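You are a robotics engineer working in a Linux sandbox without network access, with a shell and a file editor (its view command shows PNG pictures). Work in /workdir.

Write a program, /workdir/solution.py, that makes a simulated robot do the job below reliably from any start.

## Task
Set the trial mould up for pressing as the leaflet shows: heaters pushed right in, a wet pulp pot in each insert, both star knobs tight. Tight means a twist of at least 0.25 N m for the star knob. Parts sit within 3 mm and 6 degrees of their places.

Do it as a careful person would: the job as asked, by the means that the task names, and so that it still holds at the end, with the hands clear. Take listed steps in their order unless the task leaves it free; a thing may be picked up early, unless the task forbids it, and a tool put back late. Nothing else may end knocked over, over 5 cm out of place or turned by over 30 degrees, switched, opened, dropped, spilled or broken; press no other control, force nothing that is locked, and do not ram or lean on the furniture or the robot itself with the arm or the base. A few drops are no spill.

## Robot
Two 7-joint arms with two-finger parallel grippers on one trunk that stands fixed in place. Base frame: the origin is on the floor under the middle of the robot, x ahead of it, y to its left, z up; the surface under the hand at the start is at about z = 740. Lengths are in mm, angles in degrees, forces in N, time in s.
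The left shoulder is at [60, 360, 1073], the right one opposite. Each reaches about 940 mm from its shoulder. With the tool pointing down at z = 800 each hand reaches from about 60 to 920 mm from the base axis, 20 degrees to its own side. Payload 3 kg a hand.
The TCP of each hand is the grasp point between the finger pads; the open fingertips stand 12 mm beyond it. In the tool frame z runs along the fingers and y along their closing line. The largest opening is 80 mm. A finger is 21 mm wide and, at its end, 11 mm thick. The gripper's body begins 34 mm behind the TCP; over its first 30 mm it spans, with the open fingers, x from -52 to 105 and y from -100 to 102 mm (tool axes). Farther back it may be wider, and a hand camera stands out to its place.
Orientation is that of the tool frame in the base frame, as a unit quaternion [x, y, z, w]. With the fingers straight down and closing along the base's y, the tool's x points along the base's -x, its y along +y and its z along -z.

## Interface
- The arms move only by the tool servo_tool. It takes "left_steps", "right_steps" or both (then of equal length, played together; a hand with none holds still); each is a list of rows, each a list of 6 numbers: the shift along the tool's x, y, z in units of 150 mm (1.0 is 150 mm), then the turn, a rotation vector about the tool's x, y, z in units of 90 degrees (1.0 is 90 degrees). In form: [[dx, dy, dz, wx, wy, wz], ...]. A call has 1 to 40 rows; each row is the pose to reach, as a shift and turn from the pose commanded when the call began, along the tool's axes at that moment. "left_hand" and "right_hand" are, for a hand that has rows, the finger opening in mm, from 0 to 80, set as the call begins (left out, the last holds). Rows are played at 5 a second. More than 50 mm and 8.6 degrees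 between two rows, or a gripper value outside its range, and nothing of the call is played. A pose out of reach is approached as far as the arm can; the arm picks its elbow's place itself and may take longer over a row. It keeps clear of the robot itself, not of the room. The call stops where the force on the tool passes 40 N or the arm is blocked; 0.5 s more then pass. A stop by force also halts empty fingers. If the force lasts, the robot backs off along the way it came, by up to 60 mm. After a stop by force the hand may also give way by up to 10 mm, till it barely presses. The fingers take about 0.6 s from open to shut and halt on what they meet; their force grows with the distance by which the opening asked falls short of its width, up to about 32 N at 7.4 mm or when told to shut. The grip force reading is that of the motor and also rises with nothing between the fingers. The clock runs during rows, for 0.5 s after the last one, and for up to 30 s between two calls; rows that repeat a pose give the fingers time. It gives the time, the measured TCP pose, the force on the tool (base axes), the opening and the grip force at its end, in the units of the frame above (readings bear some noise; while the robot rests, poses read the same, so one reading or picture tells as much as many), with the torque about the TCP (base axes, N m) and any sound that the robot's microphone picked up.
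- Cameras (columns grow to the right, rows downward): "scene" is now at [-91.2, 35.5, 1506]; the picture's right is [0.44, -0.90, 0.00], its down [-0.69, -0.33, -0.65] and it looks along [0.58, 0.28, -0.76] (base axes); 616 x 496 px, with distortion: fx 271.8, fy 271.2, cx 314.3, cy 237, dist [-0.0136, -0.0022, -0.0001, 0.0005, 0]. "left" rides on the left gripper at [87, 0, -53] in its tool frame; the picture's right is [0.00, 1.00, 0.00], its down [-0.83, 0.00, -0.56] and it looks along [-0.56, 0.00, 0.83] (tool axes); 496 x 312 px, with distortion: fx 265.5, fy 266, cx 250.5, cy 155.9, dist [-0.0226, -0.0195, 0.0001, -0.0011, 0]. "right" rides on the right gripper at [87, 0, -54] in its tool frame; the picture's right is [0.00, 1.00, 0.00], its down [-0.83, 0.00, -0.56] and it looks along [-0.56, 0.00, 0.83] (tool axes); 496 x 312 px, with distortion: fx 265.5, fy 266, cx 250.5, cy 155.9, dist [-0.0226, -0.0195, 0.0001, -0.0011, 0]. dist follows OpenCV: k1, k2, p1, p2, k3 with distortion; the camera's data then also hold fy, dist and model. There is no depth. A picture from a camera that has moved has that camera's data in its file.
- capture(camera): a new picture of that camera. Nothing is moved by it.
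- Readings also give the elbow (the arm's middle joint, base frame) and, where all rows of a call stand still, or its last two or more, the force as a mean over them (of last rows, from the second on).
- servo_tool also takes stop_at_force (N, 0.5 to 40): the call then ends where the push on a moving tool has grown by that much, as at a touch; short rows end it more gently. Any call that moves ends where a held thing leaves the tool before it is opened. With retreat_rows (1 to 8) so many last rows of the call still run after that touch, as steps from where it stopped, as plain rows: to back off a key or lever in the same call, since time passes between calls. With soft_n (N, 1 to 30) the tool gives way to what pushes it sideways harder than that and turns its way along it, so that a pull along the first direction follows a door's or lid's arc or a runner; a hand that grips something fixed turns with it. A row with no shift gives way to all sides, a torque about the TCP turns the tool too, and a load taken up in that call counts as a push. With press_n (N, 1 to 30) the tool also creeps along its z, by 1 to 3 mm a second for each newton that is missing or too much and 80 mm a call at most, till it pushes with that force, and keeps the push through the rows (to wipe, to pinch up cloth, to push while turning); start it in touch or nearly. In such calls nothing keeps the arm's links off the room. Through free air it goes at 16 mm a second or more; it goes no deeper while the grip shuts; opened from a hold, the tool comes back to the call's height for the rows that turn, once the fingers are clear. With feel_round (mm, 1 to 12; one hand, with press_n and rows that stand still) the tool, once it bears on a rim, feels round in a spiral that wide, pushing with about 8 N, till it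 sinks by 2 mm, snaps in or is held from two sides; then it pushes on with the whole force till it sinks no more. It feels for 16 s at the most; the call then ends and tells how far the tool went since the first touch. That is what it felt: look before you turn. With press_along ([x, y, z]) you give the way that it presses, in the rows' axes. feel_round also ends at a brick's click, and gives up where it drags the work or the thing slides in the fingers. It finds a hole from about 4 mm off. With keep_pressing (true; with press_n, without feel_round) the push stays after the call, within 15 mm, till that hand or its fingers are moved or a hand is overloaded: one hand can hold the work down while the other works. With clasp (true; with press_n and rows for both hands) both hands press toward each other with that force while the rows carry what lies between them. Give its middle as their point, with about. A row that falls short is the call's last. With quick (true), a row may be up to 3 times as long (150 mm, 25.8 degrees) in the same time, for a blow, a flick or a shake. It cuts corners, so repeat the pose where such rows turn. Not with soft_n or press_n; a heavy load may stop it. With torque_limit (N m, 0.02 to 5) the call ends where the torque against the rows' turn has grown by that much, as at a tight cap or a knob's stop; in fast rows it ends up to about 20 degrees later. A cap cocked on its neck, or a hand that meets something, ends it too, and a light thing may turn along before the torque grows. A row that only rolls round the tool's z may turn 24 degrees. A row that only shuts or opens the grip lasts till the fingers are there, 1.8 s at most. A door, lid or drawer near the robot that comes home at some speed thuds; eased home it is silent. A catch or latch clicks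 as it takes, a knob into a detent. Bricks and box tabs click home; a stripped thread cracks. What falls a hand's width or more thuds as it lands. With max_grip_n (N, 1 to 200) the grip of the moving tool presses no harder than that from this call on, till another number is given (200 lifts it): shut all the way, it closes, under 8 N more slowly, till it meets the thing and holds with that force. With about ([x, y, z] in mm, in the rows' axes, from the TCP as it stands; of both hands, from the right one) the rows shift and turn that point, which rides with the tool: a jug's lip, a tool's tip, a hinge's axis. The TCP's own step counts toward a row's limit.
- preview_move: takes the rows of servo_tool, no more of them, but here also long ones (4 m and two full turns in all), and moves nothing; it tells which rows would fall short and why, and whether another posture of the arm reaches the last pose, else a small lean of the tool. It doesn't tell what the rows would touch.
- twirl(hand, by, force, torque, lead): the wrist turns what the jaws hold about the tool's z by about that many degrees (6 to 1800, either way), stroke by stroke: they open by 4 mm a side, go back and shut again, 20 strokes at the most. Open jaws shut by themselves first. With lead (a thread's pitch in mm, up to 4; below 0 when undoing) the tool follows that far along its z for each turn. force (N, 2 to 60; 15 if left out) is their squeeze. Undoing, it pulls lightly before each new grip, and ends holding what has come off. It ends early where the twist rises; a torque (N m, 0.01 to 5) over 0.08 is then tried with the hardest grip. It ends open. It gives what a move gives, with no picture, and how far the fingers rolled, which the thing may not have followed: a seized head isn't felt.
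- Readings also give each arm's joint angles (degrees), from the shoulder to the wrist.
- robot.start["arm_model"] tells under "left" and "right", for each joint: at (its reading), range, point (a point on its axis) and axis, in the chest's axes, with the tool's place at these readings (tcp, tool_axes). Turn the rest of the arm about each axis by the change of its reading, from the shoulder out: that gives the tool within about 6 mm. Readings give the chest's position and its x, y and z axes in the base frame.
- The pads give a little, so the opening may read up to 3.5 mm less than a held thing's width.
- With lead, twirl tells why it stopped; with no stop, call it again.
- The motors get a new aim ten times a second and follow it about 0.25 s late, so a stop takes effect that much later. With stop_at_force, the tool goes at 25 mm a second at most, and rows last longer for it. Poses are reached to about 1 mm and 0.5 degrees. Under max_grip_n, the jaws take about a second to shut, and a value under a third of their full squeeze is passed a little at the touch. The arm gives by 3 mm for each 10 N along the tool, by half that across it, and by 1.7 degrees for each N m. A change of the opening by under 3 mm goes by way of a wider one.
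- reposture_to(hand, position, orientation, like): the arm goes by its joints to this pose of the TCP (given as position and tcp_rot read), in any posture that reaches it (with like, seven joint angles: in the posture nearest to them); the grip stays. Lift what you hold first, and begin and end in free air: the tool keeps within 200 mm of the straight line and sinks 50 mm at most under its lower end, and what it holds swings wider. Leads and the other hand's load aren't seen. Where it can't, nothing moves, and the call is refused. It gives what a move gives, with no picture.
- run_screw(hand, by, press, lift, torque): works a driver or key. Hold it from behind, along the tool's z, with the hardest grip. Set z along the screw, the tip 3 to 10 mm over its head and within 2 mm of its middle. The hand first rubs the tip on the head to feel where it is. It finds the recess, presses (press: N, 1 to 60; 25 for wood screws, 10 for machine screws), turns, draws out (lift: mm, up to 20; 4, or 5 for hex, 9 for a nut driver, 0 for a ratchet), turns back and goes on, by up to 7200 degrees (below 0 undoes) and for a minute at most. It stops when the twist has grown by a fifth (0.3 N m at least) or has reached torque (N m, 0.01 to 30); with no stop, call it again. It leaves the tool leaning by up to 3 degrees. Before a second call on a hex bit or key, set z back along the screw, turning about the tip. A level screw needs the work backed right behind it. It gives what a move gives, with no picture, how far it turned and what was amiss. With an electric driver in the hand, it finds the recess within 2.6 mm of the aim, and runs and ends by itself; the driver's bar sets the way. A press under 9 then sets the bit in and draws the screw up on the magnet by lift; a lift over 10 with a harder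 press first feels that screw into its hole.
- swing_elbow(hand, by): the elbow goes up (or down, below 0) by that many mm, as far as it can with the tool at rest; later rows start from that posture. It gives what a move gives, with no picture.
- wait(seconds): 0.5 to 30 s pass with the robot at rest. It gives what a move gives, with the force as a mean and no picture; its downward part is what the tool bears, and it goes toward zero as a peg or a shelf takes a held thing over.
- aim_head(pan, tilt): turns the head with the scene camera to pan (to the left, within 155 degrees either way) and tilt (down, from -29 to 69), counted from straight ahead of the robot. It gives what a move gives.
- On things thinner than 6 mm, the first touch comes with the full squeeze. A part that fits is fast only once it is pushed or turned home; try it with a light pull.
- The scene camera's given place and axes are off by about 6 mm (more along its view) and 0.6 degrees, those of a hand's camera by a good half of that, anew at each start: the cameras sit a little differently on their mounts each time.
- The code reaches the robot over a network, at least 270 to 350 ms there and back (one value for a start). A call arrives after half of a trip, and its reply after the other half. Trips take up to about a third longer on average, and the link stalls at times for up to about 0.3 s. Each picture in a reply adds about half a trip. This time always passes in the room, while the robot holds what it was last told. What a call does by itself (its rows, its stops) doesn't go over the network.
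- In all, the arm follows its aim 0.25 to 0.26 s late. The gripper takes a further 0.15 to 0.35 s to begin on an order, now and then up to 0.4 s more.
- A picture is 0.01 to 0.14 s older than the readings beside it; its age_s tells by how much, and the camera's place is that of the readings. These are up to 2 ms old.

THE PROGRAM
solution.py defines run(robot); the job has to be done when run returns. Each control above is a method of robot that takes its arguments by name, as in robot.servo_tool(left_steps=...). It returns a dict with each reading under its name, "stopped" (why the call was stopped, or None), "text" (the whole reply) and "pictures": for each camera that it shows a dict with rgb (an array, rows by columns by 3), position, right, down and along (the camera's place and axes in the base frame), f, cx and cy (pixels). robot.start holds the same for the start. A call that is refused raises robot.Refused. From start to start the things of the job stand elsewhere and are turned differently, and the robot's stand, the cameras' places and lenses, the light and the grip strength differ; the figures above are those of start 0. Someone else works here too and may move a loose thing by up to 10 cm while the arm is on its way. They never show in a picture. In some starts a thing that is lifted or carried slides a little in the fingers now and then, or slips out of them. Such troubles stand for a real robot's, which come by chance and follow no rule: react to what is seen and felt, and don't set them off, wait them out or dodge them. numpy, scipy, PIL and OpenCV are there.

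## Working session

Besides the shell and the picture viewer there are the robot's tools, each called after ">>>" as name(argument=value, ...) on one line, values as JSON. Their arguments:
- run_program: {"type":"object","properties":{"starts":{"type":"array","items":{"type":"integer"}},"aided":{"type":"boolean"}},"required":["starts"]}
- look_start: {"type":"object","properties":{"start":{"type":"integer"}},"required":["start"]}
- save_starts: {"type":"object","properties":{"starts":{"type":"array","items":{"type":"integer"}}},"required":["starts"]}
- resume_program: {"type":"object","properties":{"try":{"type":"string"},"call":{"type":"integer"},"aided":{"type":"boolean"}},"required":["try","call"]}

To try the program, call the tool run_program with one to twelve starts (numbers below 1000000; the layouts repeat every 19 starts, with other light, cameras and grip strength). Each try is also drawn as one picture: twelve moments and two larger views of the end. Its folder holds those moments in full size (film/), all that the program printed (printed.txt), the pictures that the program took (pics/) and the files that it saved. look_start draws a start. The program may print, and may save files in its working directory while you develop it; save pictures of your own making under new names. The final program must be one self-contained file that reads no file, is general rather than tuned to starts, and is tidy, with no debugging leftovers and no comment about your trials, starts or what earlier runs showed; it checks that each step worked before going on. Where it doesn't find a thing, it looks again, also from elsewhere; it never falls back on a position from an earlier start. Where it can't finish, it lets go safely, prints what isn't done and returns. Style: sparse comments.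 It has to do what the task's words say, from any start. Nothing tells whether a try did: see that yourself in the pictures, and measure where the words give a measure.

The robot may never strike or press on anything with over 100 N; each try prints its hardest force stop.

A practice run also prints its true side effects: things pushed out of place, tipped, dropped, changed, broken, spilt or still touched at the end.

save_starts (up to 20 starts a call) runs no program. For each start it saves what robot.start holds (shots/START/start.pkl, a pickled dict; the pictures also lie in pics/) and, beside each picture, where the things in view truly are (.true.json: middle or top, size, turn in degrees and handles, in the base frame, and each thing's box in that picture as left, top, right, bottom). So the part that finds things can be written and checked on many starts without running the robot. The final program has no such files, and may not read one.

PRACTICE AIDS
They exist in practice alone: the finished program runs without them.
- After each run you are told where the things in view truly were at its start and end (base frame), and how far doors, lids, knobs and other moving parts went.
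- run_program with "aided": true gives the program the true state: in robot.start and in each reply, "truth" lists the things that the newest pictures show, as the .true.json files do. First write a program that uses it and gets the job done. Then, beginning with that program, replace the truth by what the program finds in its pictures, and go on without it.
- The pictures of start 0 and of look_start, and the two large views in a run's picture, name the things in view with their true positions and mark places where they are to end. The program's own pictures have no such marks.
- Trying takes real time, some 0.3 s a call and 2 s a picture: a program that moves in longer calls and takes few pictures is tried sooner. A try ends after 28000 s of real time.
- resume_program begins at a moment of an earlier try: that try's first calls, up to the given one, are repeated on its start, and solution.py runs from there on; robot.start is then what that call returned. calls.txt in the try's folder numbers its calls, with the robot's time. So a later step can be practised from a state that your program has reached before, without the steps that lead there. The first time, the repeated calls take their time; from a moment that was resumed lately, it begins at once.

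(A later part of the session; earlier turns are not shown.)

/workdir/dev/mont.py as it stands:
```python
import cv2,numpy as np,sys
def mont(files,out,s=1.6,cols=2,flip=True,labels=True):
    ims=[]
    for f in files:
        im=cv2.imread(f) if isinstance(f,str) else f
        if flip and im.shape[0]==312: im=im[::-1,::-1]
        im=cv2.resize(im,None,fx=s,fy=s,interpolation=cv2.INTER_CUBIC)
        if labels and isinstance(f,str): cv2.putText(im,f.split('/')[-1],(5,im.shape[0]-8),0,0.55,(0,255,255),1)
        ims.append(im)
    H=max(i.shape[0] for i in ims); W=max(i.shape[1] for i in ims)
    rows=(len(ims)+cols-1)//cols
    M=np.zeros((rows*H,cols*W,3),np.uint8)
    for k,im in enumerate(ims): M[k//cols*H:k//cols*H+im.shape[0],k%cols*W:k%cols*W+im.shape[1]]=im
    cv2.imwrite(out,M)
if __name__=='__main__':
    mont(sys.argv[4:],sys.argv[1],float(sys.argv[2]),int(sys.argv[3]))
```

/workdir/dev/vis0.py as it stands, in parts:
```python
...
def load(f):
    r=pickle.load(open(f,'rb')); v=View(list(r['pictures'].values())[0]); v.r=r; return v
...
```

```bash
cd /workdir; grep -E "TRUE|grip| in |push|heard|stopped|twirl|lift|open" runs/009_start8/printed.txt | sed -e 's/the force on the tool changed.*//' -e 's/\.0\b//g' -e 's/ d \[.*\] F/ F/' | cut -c1-200; cd runs/009_start8;  python3 ../../dev/mont.py ../../tmp/a.png 1.8 2 side0.png side1.png pot_b0.png pot_b2.png
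```

```text
24.3 grip insert 768 left cmd [353.8 227.9 767.7] F [-0.8, 0.8, 0.3] T [0.03, 0.05, 0.03] w 51.7 27.4 
26.6 lift left cmd [353.8 227.9 779.7] F [0, 0.4, -5.7] T [0.02, -0.02, -0.02] w 51.7 26.8 
   TRUE cavity insert [([354, 229, 772], 20, 0), ([324, 374, 760], 86, 0), ([393, 568, 760], -122, 0)]
29.4 lift left cmd [353.8 228.  787.6] F [-1.1, 0.2, -4.3] T [-0.05, 0, -0.02] w 51.7 26.8 
   TRUE cavity insert [([354, 229, 781], 20, 0), ([324, 374, 760], 86, 0), ([393, 568, 760], -122, 0)]
32.3  left cmd [353.7 228.2 765.7] F [-0.1, -0.3, -5.7] T [0.01, 0.01, 0] w 51.7 27.2 ["stopped in row 6 (left hand): 
   TRUE cavity insert [([353, 228, 760], 20, 0), ([324, 374, 760], 86, 0), ([393, 568, 760], -122, 0)]
39.5 grip insert 772 left cmd [353.3 227.8 771.4] F [-0.3, 0.9, 0.5] T [0.02, 0.07, 0] w 51.8 26.8 
41.8 lift left cmd [353.3 227.8 783.4] F [0.1, -0.4, -4.6] T [0, -0.01, -0.01] w 51.8 26.7 
   TRUE cavity insert [([353, 227, 772], 20, 0), ([324, 374, 760], 86, 0), ([393, 568, 760], -122, 0)]
44.5 lift left cmd [353.  227.5 791.5] F [-0.1, -0.1, -5.3] T [-0.01, -0.01, 0.01] w 51.8 27.3 
   TRUE cavity insert [([354, 227, 781], 20, 0), ([324, 374, 760], 86, 0), ([393, 568, 760], -122, 0)]
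47.5  left cmd [353.  227.5 769.6] F [-0.2, -0.5, -3.3] T [-0.01, 0.01, -0.04] w 51.8 26.9 ["stopped in row 6 (left hand): 
   TRUE cavity insert [([353, 227, 760], 20, 0), ([324, 374, 760], 86, 0), ([393, 568, 760], -122, 0)]
54.6 grip insert 775 left cmd [352.8 226.6 775.2] F [-1.5, 0.6, 1.4] T [0.03, 0.07, 0.01] w 51.9 27 
56.9 lift left cmd [352.8 226.6 787.2] F [0.4, 0, -4.4] T [0, 0.06, 0.01] w 51.9 27.1 
   TRUE cavity insert [([353, 227, 772], 20, 0), ([324, 374, 760], 86, 0), ([393, 568, 760], -122, 0)]
59.7 lift left cmd [352.6 226.6 795.3] F [0.7, 0, -5.2] T [0, 0.01, 0.05] w 51.9 26.9 
   TRUE cavity insert [([353, 226, 781], 20, 0), ([324, 374, 760], 86, 0), ([393, 568, 760], -122, 0)]
62.6  left cmd [352.3 226.7 773.5] F [0.1, 0.6, -4.8] T [0.02, -0.02, 0.02] w 51.9 27 ["stopped in row 6 (left hand): 
   TRUE cavity insert [([353, 226, 760], 20, 0), ([324, 374, 760], 86, 0), ([393, 568, 760], -122, 0)]
69.9 grip insert 778 left cmd [352.6 225.8 778.1] F [-0.3, -0.4, -0.5] T [-0.04, 0.06, 0.03] w 51.6 26.4 
72.1 lift left cmd [352.6 225.8 790.1] F [0.1, -0.7, -4.9] T [-0.01, 0.01, -0.01] w 51.6 27.3 
   TRUE cavity insert [([354, 226, 771], 20, 0), ([324, 374, 760], 86, 0), ([393, 568, 760], -122, 0)]
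75 lift left cmd [352.5 225.7 798.1] F [-0.4, -0.5, -4] T [-0.01, 0.01, 0] w 51.6 27 
   TRUE cavity insert [([354, 226, 780], 20, 0), ([324, 374, 760], 86, 0), ([393, 568, 760], -122, 0)]
77.8  left cmd [352.6 225.7 776.1] F [-0.7, 0.3, -4.6] T [-0.02, 0, 0.01] w 51.5 26.9 ["stopped in row 6 (left hand): 
   TRUE cavity insert [([354, 225, 760], 20, 0), ([324, 374, 760], 86, 0), ([393, 568, 760], -122, 0)]
91.1 grip pot 772 4 left cmd [485.9 283.3 771.6] F [-0.9, -0.2, 1.2] T [0.03, -0.03, 0.04] w 47.6 4.2 
   TRUE wet pulp pot [([485, 284, 756], 177, 0), ([396, 370, 756], -96, 0), ([393, 453, 756], -107, 0)]
94.3 lift left cmd [485.9 283.3 783.6] F [0.3, 0.4, -0.2] T [0.01, 0, -0.03] w 47.6 4.3 
   TRUE wet pulp pot [([486, 284, 768], 177, 0), ([396, 370, 756], -96, 0), ([393, 453, 756], -107, 0)]
99.3 open left cmd [485.7 283.  771.1] F [-0.9, -0.4, -0.7] T [0.01, 0.05, -0.02] w 63.8 0 
   TRUE wet pulp pot [([485, 283, 756], 177, 0), ([396, 370, 756], -96, 0), ([393, 453, 756], -107, 0)]
108.4 grip pot 776 4 left cmd [396. 370. 776.] F [0, -0.1, 0.7] T [-0.03, -0.03, 0.01] w 47.6 4.8 
   TRUE wet pulp pot [([485, 283, 756], 177, 0), ([396, 370, 756], -96, 0), ([393, 453, 756], -107, 0)]
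111.6 lift left cmd [396. 370. 788.] F [0.4, 0.3, 0.4] T [-0.01, -0.03, 0.01] w 47.6 4.9 
   TRUE wet pulp pot [([485, 283, 756], 177, 0), ([396, 371, 768], -96, 0), ([393, 453, 756], -107, 0)]
116.3 open left cmd [395.8 369.9 776. ] F [1, 0.4, 0.3] T [-0.01, -0.01, -0.01] w 64.3 0.1 
   TRUE wet pulp pot [([485, 283, 756], 177, 0), ([395, 371, 756], -96, 0), ([393, 453, 756], -107, 0)]
125.6 grip pot 780 4 left cmd [393.  453.1 780.1] F [-0.1, -0.4, 0.9] T [-0.03, 0.03, 0.01] w 46.6 3 
   TRUE wet pulp pot [([485, 283, 756], 177, 0), ([395, 371, 756], -96, 0), ([392, 453, 756], -107, 0)]
128.8 lift left cmd [393.  453.1 792.1] F [-0.4, -0.2, -0.4] T [0, 0.02, -0.02] w 46.6 2.7 
   TRUE wet pulp pot [([485, 283, 756], 177, 0), ([395, 371, 756], -96, 0), ([392, 453, 768], -107, 0)]
133.6 open left cmd [392.9 453.  780.2] F [0.4, 0.7, 0.1] T [-0.02, -0.03, 0.03] w 64.6 0 
   TRUE wet pulp pot [([485, 283, 756], 177, 0), ([395, 371, 756], -96, 0), ([393, 453, 756], -107, 0)]
142 grip pot 768 10 left cmd [393.  453.  768.1] F [0.8, -0.1, 1.3] T [0.04, 0.04, -0.02] w 45.9 7.9 
   TRUE wet pulp pot [([485, 283, 756], 177, 0), ([395, 371, 756], -96, 0), ([392, 453, 756], -106, 0)]
145.1 lift left cmd [393.  453.  780.1] F [0.5, -0.3, -0.3] T [0.03, -0.02, 0.05] w 45.9 7.9 
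   TRUE wet pulp pot [([485, 283, 756], 177, 0), ([395, 371, 756], -96, 0), ([392, 453, 768], -106, 0)]
149.9 open left cmd [392.9 453.  768.2] F [1.1, 0, -0.1] T [0, 0, 0.02] w 64.2 0.1 
   TRUE wet pulp pot [([485, 283, 756], 177, 0), ([395, 371, 756], -96, 0), ([393, 453, 756], -106, 0)]
157.3 grip pot 768 200 left cmd [393. 453. 768.] F [0.4, 0.1, -0.7] T [0.04, 0, 0] w 45.8 27 
   TRUE wet pulp pot [([485, 283, 756], 177, 0), ([395, 371, 756], -96, 0), ([393, 453, 756], -106, 0)]
160.5 lift left cmd [393. 453. 780.] F [-0.5, -0.7, -0.8] T [-0.07, -0.01, -0.03] w 45.8 26.9 
   TRUE wet pulp pot [([485, 283, 756], 177, 0), ([395, 371, 756], -96, 0), ([393, 453, 768], -106, 0)]
165.4 open left cmd [393. 453. 768.] F [-0.2, 0, -0.6] T [0, 0.01, 0] w 63.5 0 
   TRUE wet pulp pot [([485, 283, 756], 177, 0), ([395, 371, 756], -96, 0), ([393, 453, 756], -106, 0)]
```

View /workdir/tmp/a.png

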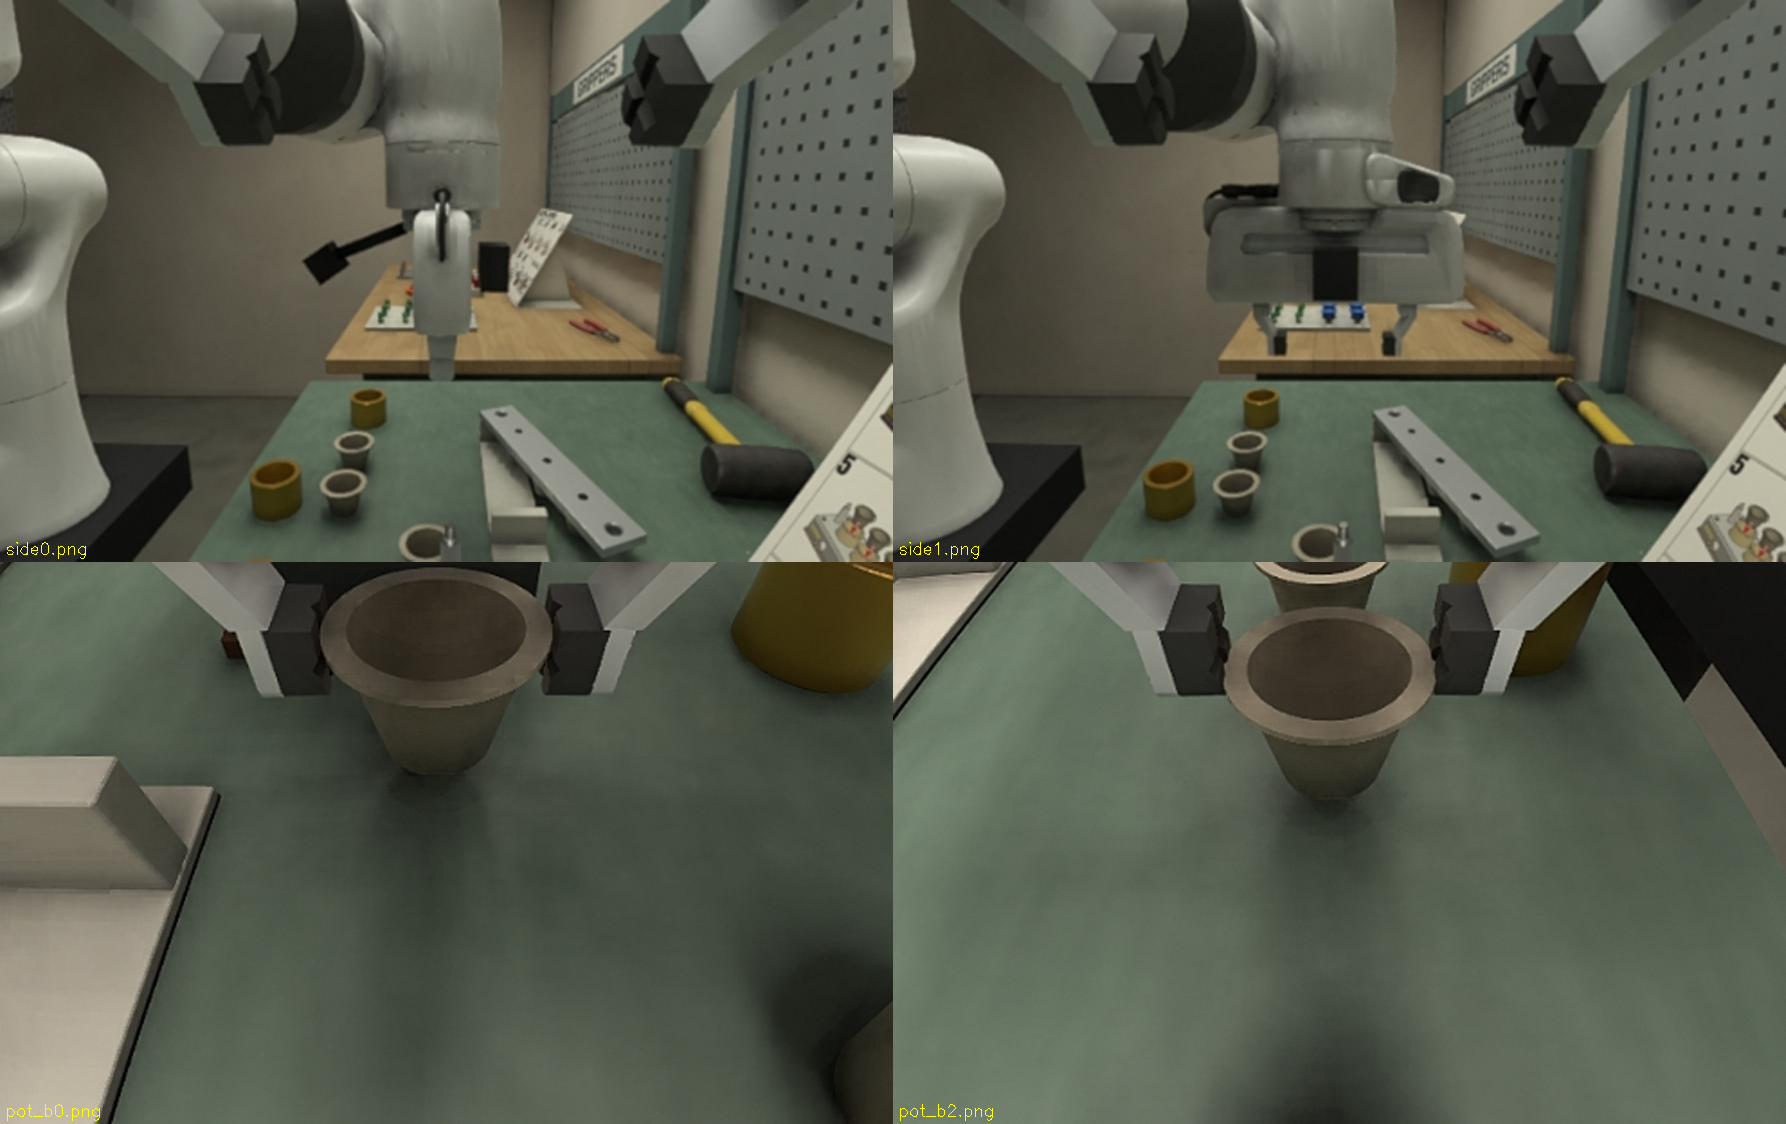

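```bash
cd /workdir; ls; ls dev runs; cat dev/lib1.py; echo ------; cat dev/ex6.py; echo -----; cat dev/vis0.py; echo ----; cat dev/mont.py
```

```text
dev
pics
runs
shots
solution.py
start0
tmp
dev:
ex1.py
ex2.py
ex3.py
ex4.py
ex5.py
ex6.py
ex7.py
lib0.py
lib1.py
mont.py
vis0.py

runs:
002_start1
003_start8
004_start8
005_start27
005_start8
006_start8
007_start8
008_start8
009_start8
import numpy as np, cv2, pickle, json
from scipy.spatial.transform import Rotation as Rot
np.set_printoptions(precision=1,suppress=True,linewidth=200)
CAM_P=np.array([87.,0,-53.5]); 
def rz(d): return Rot.from_euler('z',d,degrees=True).as_matrix()
def ry(d): return Rot.from_euler('y',d,degrees=True).as_matrix()
def rx(d): return Rot.from_euler('x',d,degrees=True).as_matrix()
DOWN=np.diag([-1.,1,-1])
def ori(yaw=0,pitch=0): return rz(yaw)@ry(-pitch)@DOWN   # pitch>0: fingers lean forward
class Bot:
    def __init__(s,robot):
        s.r=robot; s.last=robot.start; s.cmd={h:s.read(h) for h in('left','right')}; s.n={'left':1,'right':1}
    def read(s,h):
        return np.array(s.last[h+'_position'],float),Rot.from_quat(s.last[h+'_tcp_rot']).as_matrix()
    def show(s,h,tag):
        r=s.last; p,R=s.cmd[h]
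        print(f"{r['clock']:.1f} {tag} {h} cmd",p,'d',s.read(h)[0]-p,Rot.from_matrix(s.read(h)[1]@R.T).as_rotvec(degrees=True),'F',r[h+'_contact_force'],'T',r[h+'_wrist_torque'],'w',r[h+'_gripper_width'],r[h+'_gripper_force'],[l[:150] for l in r['text'].split('\n') if not l.startswith(('left_','right_','chest','head','clock','left joints','right joints'))] or '')
    def move(s,h,p=None,R=None,d=None,step=45,astep=8,grip=None,hold=0,tag='',filt=True,**k):
        p0,R0=s.cmd[h]
        if R is None: R=R0
        p=p0.copy() if p is None else np.array(p,float)
        if d is not None: p=p+d
        dd=R0.T@(p-p0); w=Rot.from_matrix(R0.T@R).as_rotvec(degrees=True)
        n=int(max(1,np.ceil(np.linalg.norm(dd)/step),np.ceil(np.linalg.norm(w)/astep)))
        rows=[list(np.r_[dd*i/n/150,w*i/n/90]) for i in list(range(1,n+1))+[n]*hold]
        if grip is not None: k[h+'_hand']=grip
        r=s.last=s.r.servo_tool(**{h+'_steps':rows},**k)
        s.cmd[h]=(p,R); s.show(h,tag)
        q=s.read(h)[0]
        if r['stopped'] or 'press_n' in k or np.linalg.norm(q-p)>8: s.cmd[h]=(q,R); s.n[h]=1
        elif filt and np.linalg.norm(dd)>3: s.n[h]+=1; s.cmd[h]=(p+(q-p)/s.n[h],R)
        return r
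    def wait(s,h,t=0.5,tag='wait'):
        s.last=s.r.wait(seconds=t); s.show(h,tag)
    def look(s,h,target,dist,yaw,pitch):
        R=ori(yaw,pitch); al=R@np.array([-0.563,0,0.826])
        p=np.array(target,float)-al*dist-R@CAM_P
        return p,R
    def snap(s,c,name):
        r=s.r.capture(camera=c); pic=r['pictures'][c]
        cv2.imwrite(name+'.png',pic['rgb'][:,:,::-1])
        r['readings']={k:v for k,v in s.last.items() if k not in('pictures','text','arm_model')}; r['cmd']=dict(s.cmd)
        pickle.dump(r,open(name+'.pkl','wb'))
        return r
    def truth(s,r,name):
        t=[(t['centre'],t['yaw'],t['tilt']) for t in r.get('truth',[]) if t['name']==name]; print('   TRUE',name,t); return t
------
def V(*a): return np.array(a,float)
def run(robot):
    b=Bot(robot); X,Y=505,100
    def see(h,name,what): b.truth(b.snap(h,name),what)
    b.move('right',[450,-500,1000],ori())
    h='left'
    b.move(h,[500,200,950],ori()); b.move(h,[450,228,900]); b.move(h,[400,228,900])
    for k,(x,y,off) in enumerate(((354,228,0),(324,374,2.5),(393,568,0))):
        c=V(x+off,y,780); t=V(X,Y+64*(k-1),818)
        b.move(h,c+[0,0,60],ori(0),grip=72); b.move(h,c,hold=1); b.move(h,grip=0,hold=4,tag='grip insert'); see(h,f'ins_grip{k}','cavity insert'); b.move(h,c+[0,0,120],hold=1)
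        b.move(h,t+[0,0,82],ori(-90)); b.move(h,t+[0,off,20],hold=2); see(h,f'ins_above{k}','cavity insert')
        b.move(h,t+[0,off,-6],step=3,stop_at_force=8,tag='insert in'); see(h,f'ins_in{k}','cavity insert')
        b.move(h,d=V(0,0,-10),step=2,stop_at_force=20,tag='insert push')
        b.move(h,grip=66,hold=3); b.move(h,d=V(0,0,82)); see(h,f'ins_done{k}','cavity insert')
    for k,(x,y,f) in enumerate(((486,283,4),(396,370,8),(393,453,4))):
        c=V(x,y,778); t=V(X,Y+64*(k-1),826)
        b.move(h,c+[0,0,122],ori(-90),grip=64); b.move(h,c,hold=1); b.move(h,grip=0,hold=8,max_grip_n=f,tag='grip pot'); b.move(h,c+[0,0,122],hold=1); see(h,f'pot_grip{k}','wet pulp pot')
        b.move(h,t+[0,0,74],ori(-90)); b.move(h,t+[0,0,40],hold=2); see(h,f'pot_above{k}','wet pulp pot')
        b.move(h,t+[0,0,-3],step=4,stop_at_force=3,tag='pot in'); see(h,f'pot_in{k}','wet pulp pot')
        b.move(h,grip=64,hold=5); b.move(h,d=V(0,0,70),max_grip_n=200); see(h,f'pot_done{k}','wet pulp pot')
    for k,(x,y) in enumerate(((360,118),(543,-74))):
        c=V(x,y,771); t=V(X,Y+110*(1-2*k),821)
        b.move(h,c+[0,0,129],ori(-90),grip=45); b.move(h,c,hold=1); b.move(h,grip=0,hold=4,tag='grip sleeve'); b.move(h,c+[0,0,129],hold=1)
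        b.move(h,t+[0,0,79],ori(-90)); b.move(h,t+[0,0,62],hold=2); see(h,f'sl_above{k}','stop sleeve')
        b.move(h,t+[0,0,-4],step=4,stop_at_force=8,tag='sleeve in'); see(h,f'sl_in{k}','stop sleeve')
        b.move(h,grip=45,hold=3); b.move(h,d=V(0,0,80))
    c=V(615,397,783)
    b.move(h,c+[0,0,117],ori(-70),grip=70); see(h,'plate0','punch plate'); b.move(h,c,step=10,stop_at_force=5,hold=1); b.move(h,grip=0,hold=4,tag='grip plate'); see(h,'plate1','punch plate'); b.move(h,c+[0,0,125],hold=1,tag='lift plate'); see(h,'plate2','punch plate')
    t=V(X,Y,837)
    b.move(h,t+[0,0,70],ori(-90),step=30); b.move(h,t+[0,0,28],hold=2); see(h,'plate3','punch plate')
    b.move(h,t+[0,0,-5],step=3,stop_at_force=10,tag='plate in'); see(h,'plate4','punch plate')
    b.move(h,d=V(0,0,-10),step=2,stop_at_force=20,tag='plate push'); see(h,'plate5','punch plate')
    b.move(h,grip=66,hold=3); b.move(h,d=V(0,0,100)); see(h,'plate6','punch plate')
    b.move(h,[450,500,1000],ori())
    h='right'
    b.move(h,[500,-320,900]); b.move(h,[520,-320,850])
    for k,(x,y,yaw) in enumerate(((533,-320,-107+120),(620,-208,94-60+30))):
        c=V(x,y,756); t=V(X,Y+110*(2*k-1),864)
        b.move(h,c+[0,0,60],ori(yaw),grip=55,hold=1); see(h,f'knob0{k}','star knob'); b.move(h,c,hold=1); b.move(h,grip=0,hold=4,tag='grip knob'); b.move(h,c+[0,0,130],hold=1); see(h,f'knob1{k}','star knob')
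        b.move(h,t+[0,0,22],ori(90)); b.move(h,t+[0,0,6],hold=2); see(h,f'knob2{k}','star knob')
        b.move(h,t+[0,0,-12],step=2,stop_at_force=5,tag='knob on'); see(h,f'knob3{k}','star knob')
        for j in range(4):
            b.last=robot.twirl(hand=h,by=720,force=20,torque=0.4,lead=1.25); b.cmd[h]=b.read(h); b.show(h,'twirl'); print(b.last['text'][:400] if j==0 else ''); see(h,f'knob4{k}{j}','star knob')
            if b.last['stopped']: break
        b.move(h,grip=55,hold=2); b.move(h,d=V(0,0,60)); see(h,f'knob5{k}','star knob')
    b.move(h,[450,-300,950],ori())
-----
import numpy as np, cv2, pickle
from scipy.spatial.transform import Rotation as Rot
from scipy.optimize import least_squares
np.set_printoptions(precision=2,suppress=True,linewidth=200)
class View:
    def __init__(s,pic):
        s.rgb=pic['rgb']; s.R=np.c_[pic['right'],pic['down'],pic['along']]
        u,_,v=np.linalg.svd(s.R); s.R=u@v
        s.p=np.array(pic['position'],float)
        s.K=np.array([[pic['f'],0,pic['cx']],[0,pic['fy'],pic['cy']],[0,0,1]]); s.d=np.array(pic['dist'],float)
        s.im=cv2.GaussianBlur(s.rgb.astype(np.float32),(0,0),0.5)
    def project(s,P,R=None,p=None):
        R=s.R if R is None else R; p=s.p if p is None else p
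        Q=(np.asarray(P,float)-p)@R; z=np.maximum(Q[...,2],1); x=Q[...,0]/z; y=Q[...,1]/z
        k1,k2,p1,p2,k3=s.d; r2=np.minimum(x*x+y*y,2.5); g=1+r2*(k1+r2*(k2+r2*k3))
        return np.stack([s.K[0,0]*(x*g+2*p1*x*y+p2*(r2+2*x*x))+s.K[0,2], s.K[1,1]*(y*g+p1*(r2+2*y*y)+2*p2*x*y)+s.K[1,2]],-1)
    def sample(s,uv,im=None):
        im=s.im if im is None else im
        uv=uv.astype(np.float32)
        return cv2.remap(im,uv[...,0],uv[...,1],cv2.INTER_CUBIC,borderMode=cv2.BORDER_REPLICATE)
    def plane(s,o,ax,ay,w,h,res):
        X,Y=np.meshgrid(np.arange(-w,w+1e-6,res),np.arange(-h,h+1e-6,res))
        P=np.array(o,float)+X[...,None]*np.array(ax)+Y[...,None]*np.array(ay)
        return np.clip(s.sample(s.project(P),s.rgb.astype(np.float32)),0,255).astype(np.uint8)
    def edges(s,P,T,r):
        uv=s.project(P); t=s.project(P+0.2*T)-uv; t/=np.linalg.norm(t,axis=1,keepdims=True)+1e-9
        n=np.c_[-t[:,1],t[:,0]]; k=np.arange(-r-1,r+1.01,0.25)
        pr=sum(s.sample(uv[:,None]+k[None,:,None]*n[:,None]+o*t[:,None]) for o in(-.7,0,.7))/3
        g=np.linalg.norm(pr[:,4:]-pr[:,:-4],axis=2); k=k[2:-2]
        pk=(g[:,1:-1]>=g[:,:-2])&(g[:,1:-1]>g[:,2:])
        sc=g[:,1:-1]*pk*np.exp(-.5*(k[1:-1]/r)**2); i=sc.argmax(1)+1; a=np.arange(len(P))
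        den=g[a,i-1]-2*g[a,i]+g[a,i+1]
        off=k[i]+0.25*0.5*(g[a,i-1]-g[a,i+1])/np.minimum(den,-1e-6)
        H,W=s.rgb.shape[:2]
        ok=(sc.max(1)>6)&(uv[:,0]>3)&(uv[:,0]<W-4)&(uv[:,1]>3)&(uv[:,1]<H-4)
        return uv+off[:,None]*n,n,ok
def circ(c,r,n,ax=(1,0,0),ay=(0,1,0)):
    a=np.arange(n)*2*np.pi/n; ax=np.array(ax,float); ay=np.array(ay,float)
    return np.array(c,float)+r*(np.cos(a)[:,None]*ax+np.sin(a)[:,None]*ay), -np.sin(a)[:,None]*ax+np.cos(a)[:,None]*ay
def line(a,b,n):
    a=np.array(a,float);b=np.array(b,float); t=(np.arange(n)+.5)/n
    return a+t[:,None]*(b-a), np.tile((b-a)/np.linalg.norm(b-a),(n,1))
def cat(L): return np.vstack([l[0] for l in L]),np.vstack([l[1] for l in L])
def load(f):
    r=pickle.load(open(f,'rb')); v=View(list(r['pictures'].values())[0]); v.r=r; return v
def draw(v,P,s=3,col=(255,0,0),im=None):
    if im is None: im=cv2.resize(v.rgb,None,fx=s,fy=s,interpolation=cv2.INTER_CUBIC)
    for u in v.project(P): cv2.circle(im,tuple(np.round(((u+.5)*s-.5)*16).astype(int).tolist()),16,col,-1,cv2.LINE_AA,4)
    return im
----
import cv2,numpy as np,sys
def mont(files,out,s=1.6,cols=2,flip=True,labels=True):
    ims=[]
    for f in files:
        im=cv2.imread(f) if isinstance(f,str) else f
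        if flip and im.shape[0]==312: im=im[::-1,::-1]
        im=cv2.resize(im,None,fx=s,fy=s,interpolation=cv2.INTER_CUBIC)
        if labels and isinstance(f,str): cv2.putText(im,f.split('/')[-1],(5,im.shape[0]-8),0,0.55,(0,255,255),1)
        ims.append(im)
    H=max(i.shape[0] for i in ims); W=max(i.shape[1] for i in ims)
    rows=(len(ims)+cols-1)//cols
    M=np.zeros((rows*H,cols*W,3),np.uint8)
    for k,im in enumerate(ims): M[k//cols*H:k//cols*H+im.shape[0],k%cols*W:k%cols*W+im.shape[1]]=im
    cv2.imwrite(out,M)
if __name__=='__main__':
    mont(sys.argv[4:],sys.argv[1],float(sys.argv[2]),int(sys.argv[3]))
```

```bash
cd /workdir; ls shots/8 shots/8/pics; python3 -c "
import json
d=json.load(open('shots/8/pics/'+[f for f in __import__('os').listdir('shots/8/pics') if 'scene' in f and 'true' in f][0]))
print(json.dumps(d)[:6000])
"; ls runs/009*; cat dev/ex7.py
```

```text
shots/8:
pics
start.pkl

shots/8/pics:
000_left.json
000_left.png
000_left.true.json
000_right.json
000_right.png
000_right.true.json
000_scene.json
000_scene.png
000_scene.true.json
{"time_s": 0.0, "things": [{"name": "cartridge heater", "centre": [395.0, -108.0, 764.0], "size": [18.0, 18.0, 96.0], "yaw": -89.0, "tilt": 90, "foot_top_z": [754.0, 774.0], "box": [386, 208, 393, 240]}, {"name": "cavity insert", "centre": [354.0, 228.0, 760.0], "size": [52.0, 52.0, 40.0], "yaw": 20.0, "tilt": 0, "foot_top_z": [740.0, 780.0], "box": [255, 207, 276, 230]}, {"name": "wet pulp pot", "centre": [486.0, 283.0, 756.0], "size": [48.0, 48.0, 32.0], "yaw": 177.0, "tilt": 0, "foot_top_z": [740.0, 772.0], "box": [250, 170, 267, 188]}, {"name": "cartridge heater", "centre": [396.0, -166.0, 764.0], "size": [18.0, 18.0, 96.0], "yaw": -89.0, "tilt": 90, "foot_top_z": [754.0, 774.0], "box": [407, 210, 414, 242]},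 {"name": "cavity insert", "centre": [324.0, 374.0, 760.0], "size": [52.0, 52.0, 40.0], "yaw": 86.0, "tilt": 0, "foot_top_z": [740.0, 780.0], "box": [200, 208, 223, 232]}, {"name": "wet pulp pot", "centre": [396.0, 370.0, 756.0], "size": [48.0, 48.0, 32.0], "yaw": -96.0, "tilt": 0, "foot_top_z": [740.0, 772.0], "box": [212, 190, 229, 208]}, {"name": "cartridge heater", "centre": [397.0, -224.0, 764.0], "size": [18.0, 18.0, 96.0], "yaw": -89.0, "tilt": 90, "foot_top_z": [754.0, 774.0], "box": [429, 213, 437, 245]}, {"name": "cavity insert", "centre": [393.0, 568.0, 760.0], "size": [52.0, 52.0, 40.0], "yaw": -122.0, "tilt": 0, "foot_top_z": [740.0, 780.0], "box": [144, 180, 168, 202]}, {"name": "wet pulp pot", "centre": [393.0, 453.0, 756.0], "size": [48.0, 48.0, 32.0], "yaw": -107.0, "tilt": 0, "foot_top_z": [740.0, 772.0], "box": [183, 188, 201, 204]}, {"name": "heat sensor", "centre": [482.0, -229.0, 759.0], "size": [15.0, 15.0, 38.0], "yaw": -40.0, "tilt": 0, "foot_top_z": [740.0, 778.0], "box": [431, 198, 438, 208]}, {"name": "punch plate", "centre": [615.0, 397.0, 763.0], "size": [252.0, 48.0, 39.0], "yaw": -70.0, "tilt": 3, "foot_top_z": [737.0, 788.0], "box": [193, 130, 274, 153]}, {"name": "stop sleeve", "centre": [543.0, -74.0, 758.0], "size": [25.0, 25.0, 36.0], "yaw": -59.0, "tilt": 0, "foot_top_z": [740.0, 776.0], "box": [375, 174, 386, 188]}, {"name": "stop sleeve", "centre": [360.0, 118.0, 758.0], "size": [25.0, 25.0, 36.0], "yaw": -41.0, "tilt": 0, "foot_top_z": [740.0, 776.0], "box": [300, 215, 310, 230]}, {"name": "star knob", "centre": [533.0, -320.0, 749.0], "size": [37.0, 37.0, 17.0], "yaw": -107.0, "tilt": 0, "foot_top_z": [740.0, 757.0], "box": [457, 190, 471, 202]}, {"name": "star knob", "centre": [620.0, -208.0, 749.0], "size": [37.0, 37.0, 17.0],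 "yaw": 94.0, "tilt": 0, "foot_top_z": [740.0, 757.0], "box": [419, 163, 432, 175]}, {"name": "mould leaflet", "centre": [790.0, 6.0, 873.0], "size": [420.0, 193.0, 265.0], "yaw": -86.0, "tilt": 0, "foot_top_z": [740.0, 1005.0], "box": [296, 34, 450, 151]}]}
calls.txt
film
film.png
ins768.pkl
ins768.png
ins772.pkl
ins772.png
ins775.pkl
ins775.png
ins778.pkl
ins778.png
insb768.pkl
insb768.png
insb772.pkl
insb772.png
insb775.pkl
insb775.png
insb778.pkl
insb778.png
pics
pot_a0.pkl
pot_a0.png
pot_a1.pkl
pot_a1.png
pot_a2.pkl
pot_a2.png
pot_a3.pkl
pot_a3.png
pot_a4.pkl
pot_a4.png
pot_b0.pkl
pot_b0.png
pot_b1.pkl
pot_b1.png
pot_b2.pkl
pot_b2.png
pot_b3.pkl
pot_b3.png
pot_b4.pkl
pot_b4.png
pot_c0.pkl
pot_c0.png
pot_c1.pkl
pot_c1.png
pot_c2.pkl
pot_c2.png
pot_c3.pkl
pot_c3.png
pot_c4.pkl
pot_c4.png
printed.txt
side0.pkl
side0.png
side1.pkl
side1.png
solution.py
x.pkl
x.png
def V(*a): return np.array(a,float)
def run(robot):
    b=Bot(robot); X,Y=505,100
    def see(h,name,what): return b.truth(b.snap(h,name),what)
    def near(t,c): return V(*min(t,key=lambda q:np.hypot(q[0][0]-c[0],q[0][1]-c[1]))[0])
    b.move('right',[450,-500,1000],ori())
    h='left'
    b.move(h,[500,300,950],ori()); 
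    p,R=b.look('right',[500,300,1000],380,90,45); b.move('right',p,R,hold=2); b.snap('right','side0')
    b.move(h,[500,300,950],ori(-90),hold=2); b.snap('right','side1')
    b.move('right',[450,-500,1000],ori())
    b.move(h,[400,228,900],ori())
    c=V(354,228,760)
    for z in (768,772,775,778):
        b.move(h,[c[0],c[1],800],ori(0),grip=72); b.move(h,[c[0],c[1],z],hold=1); b.move(h,grip=0,hold=4,tag=f'grip insert {z}')
        b.move(h,d=V(0,0,12),step=4,hold=4,tag='lift'); see(h,f'ins{z}','cavity insert'); b.move(h,d=V(0,0,8),step=8,hold=6,tag='lift');  see(h,f'insb{z}','cavity insert')
        b.move(h,d=V(0,0,-22),step=4,stop_at_force=4); b.move(h,grip=72,hold=3); c=near(see(h,'x','cavity insert'),c)
    b.move(h,d=V(0,0,50))
    for k,(x,y,z,f) in enumerate(((486,283,772,4),(396,370,776,4),(393,453,780,4),(393,453,768,10),(393,453,768,200))):
        c=V(x,y,z)
        b.move(h,c+[0,0,50],ori(-90),grip=64); b.move(h,c,hold=1); b.move(h,grip=0,hold=8,max_grip_n=f,tag=f'grip pot {z} {f}'); see(h,f'pot_a{k}','wet pulp pot'); b.move(h,d=V(0,0,12),step=4,hold=6,tag='lift'); see(h,f'pot_b{k}','wet pulp pot')
        b.move(h,d=V(0,0,-12),step=4,hold=1); b.move(h,grip=64,hold=6,tag='open'); b.move(h,d=V(0,0,50)); see(h,f'pot_c{k}','wet pulp pot')
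```

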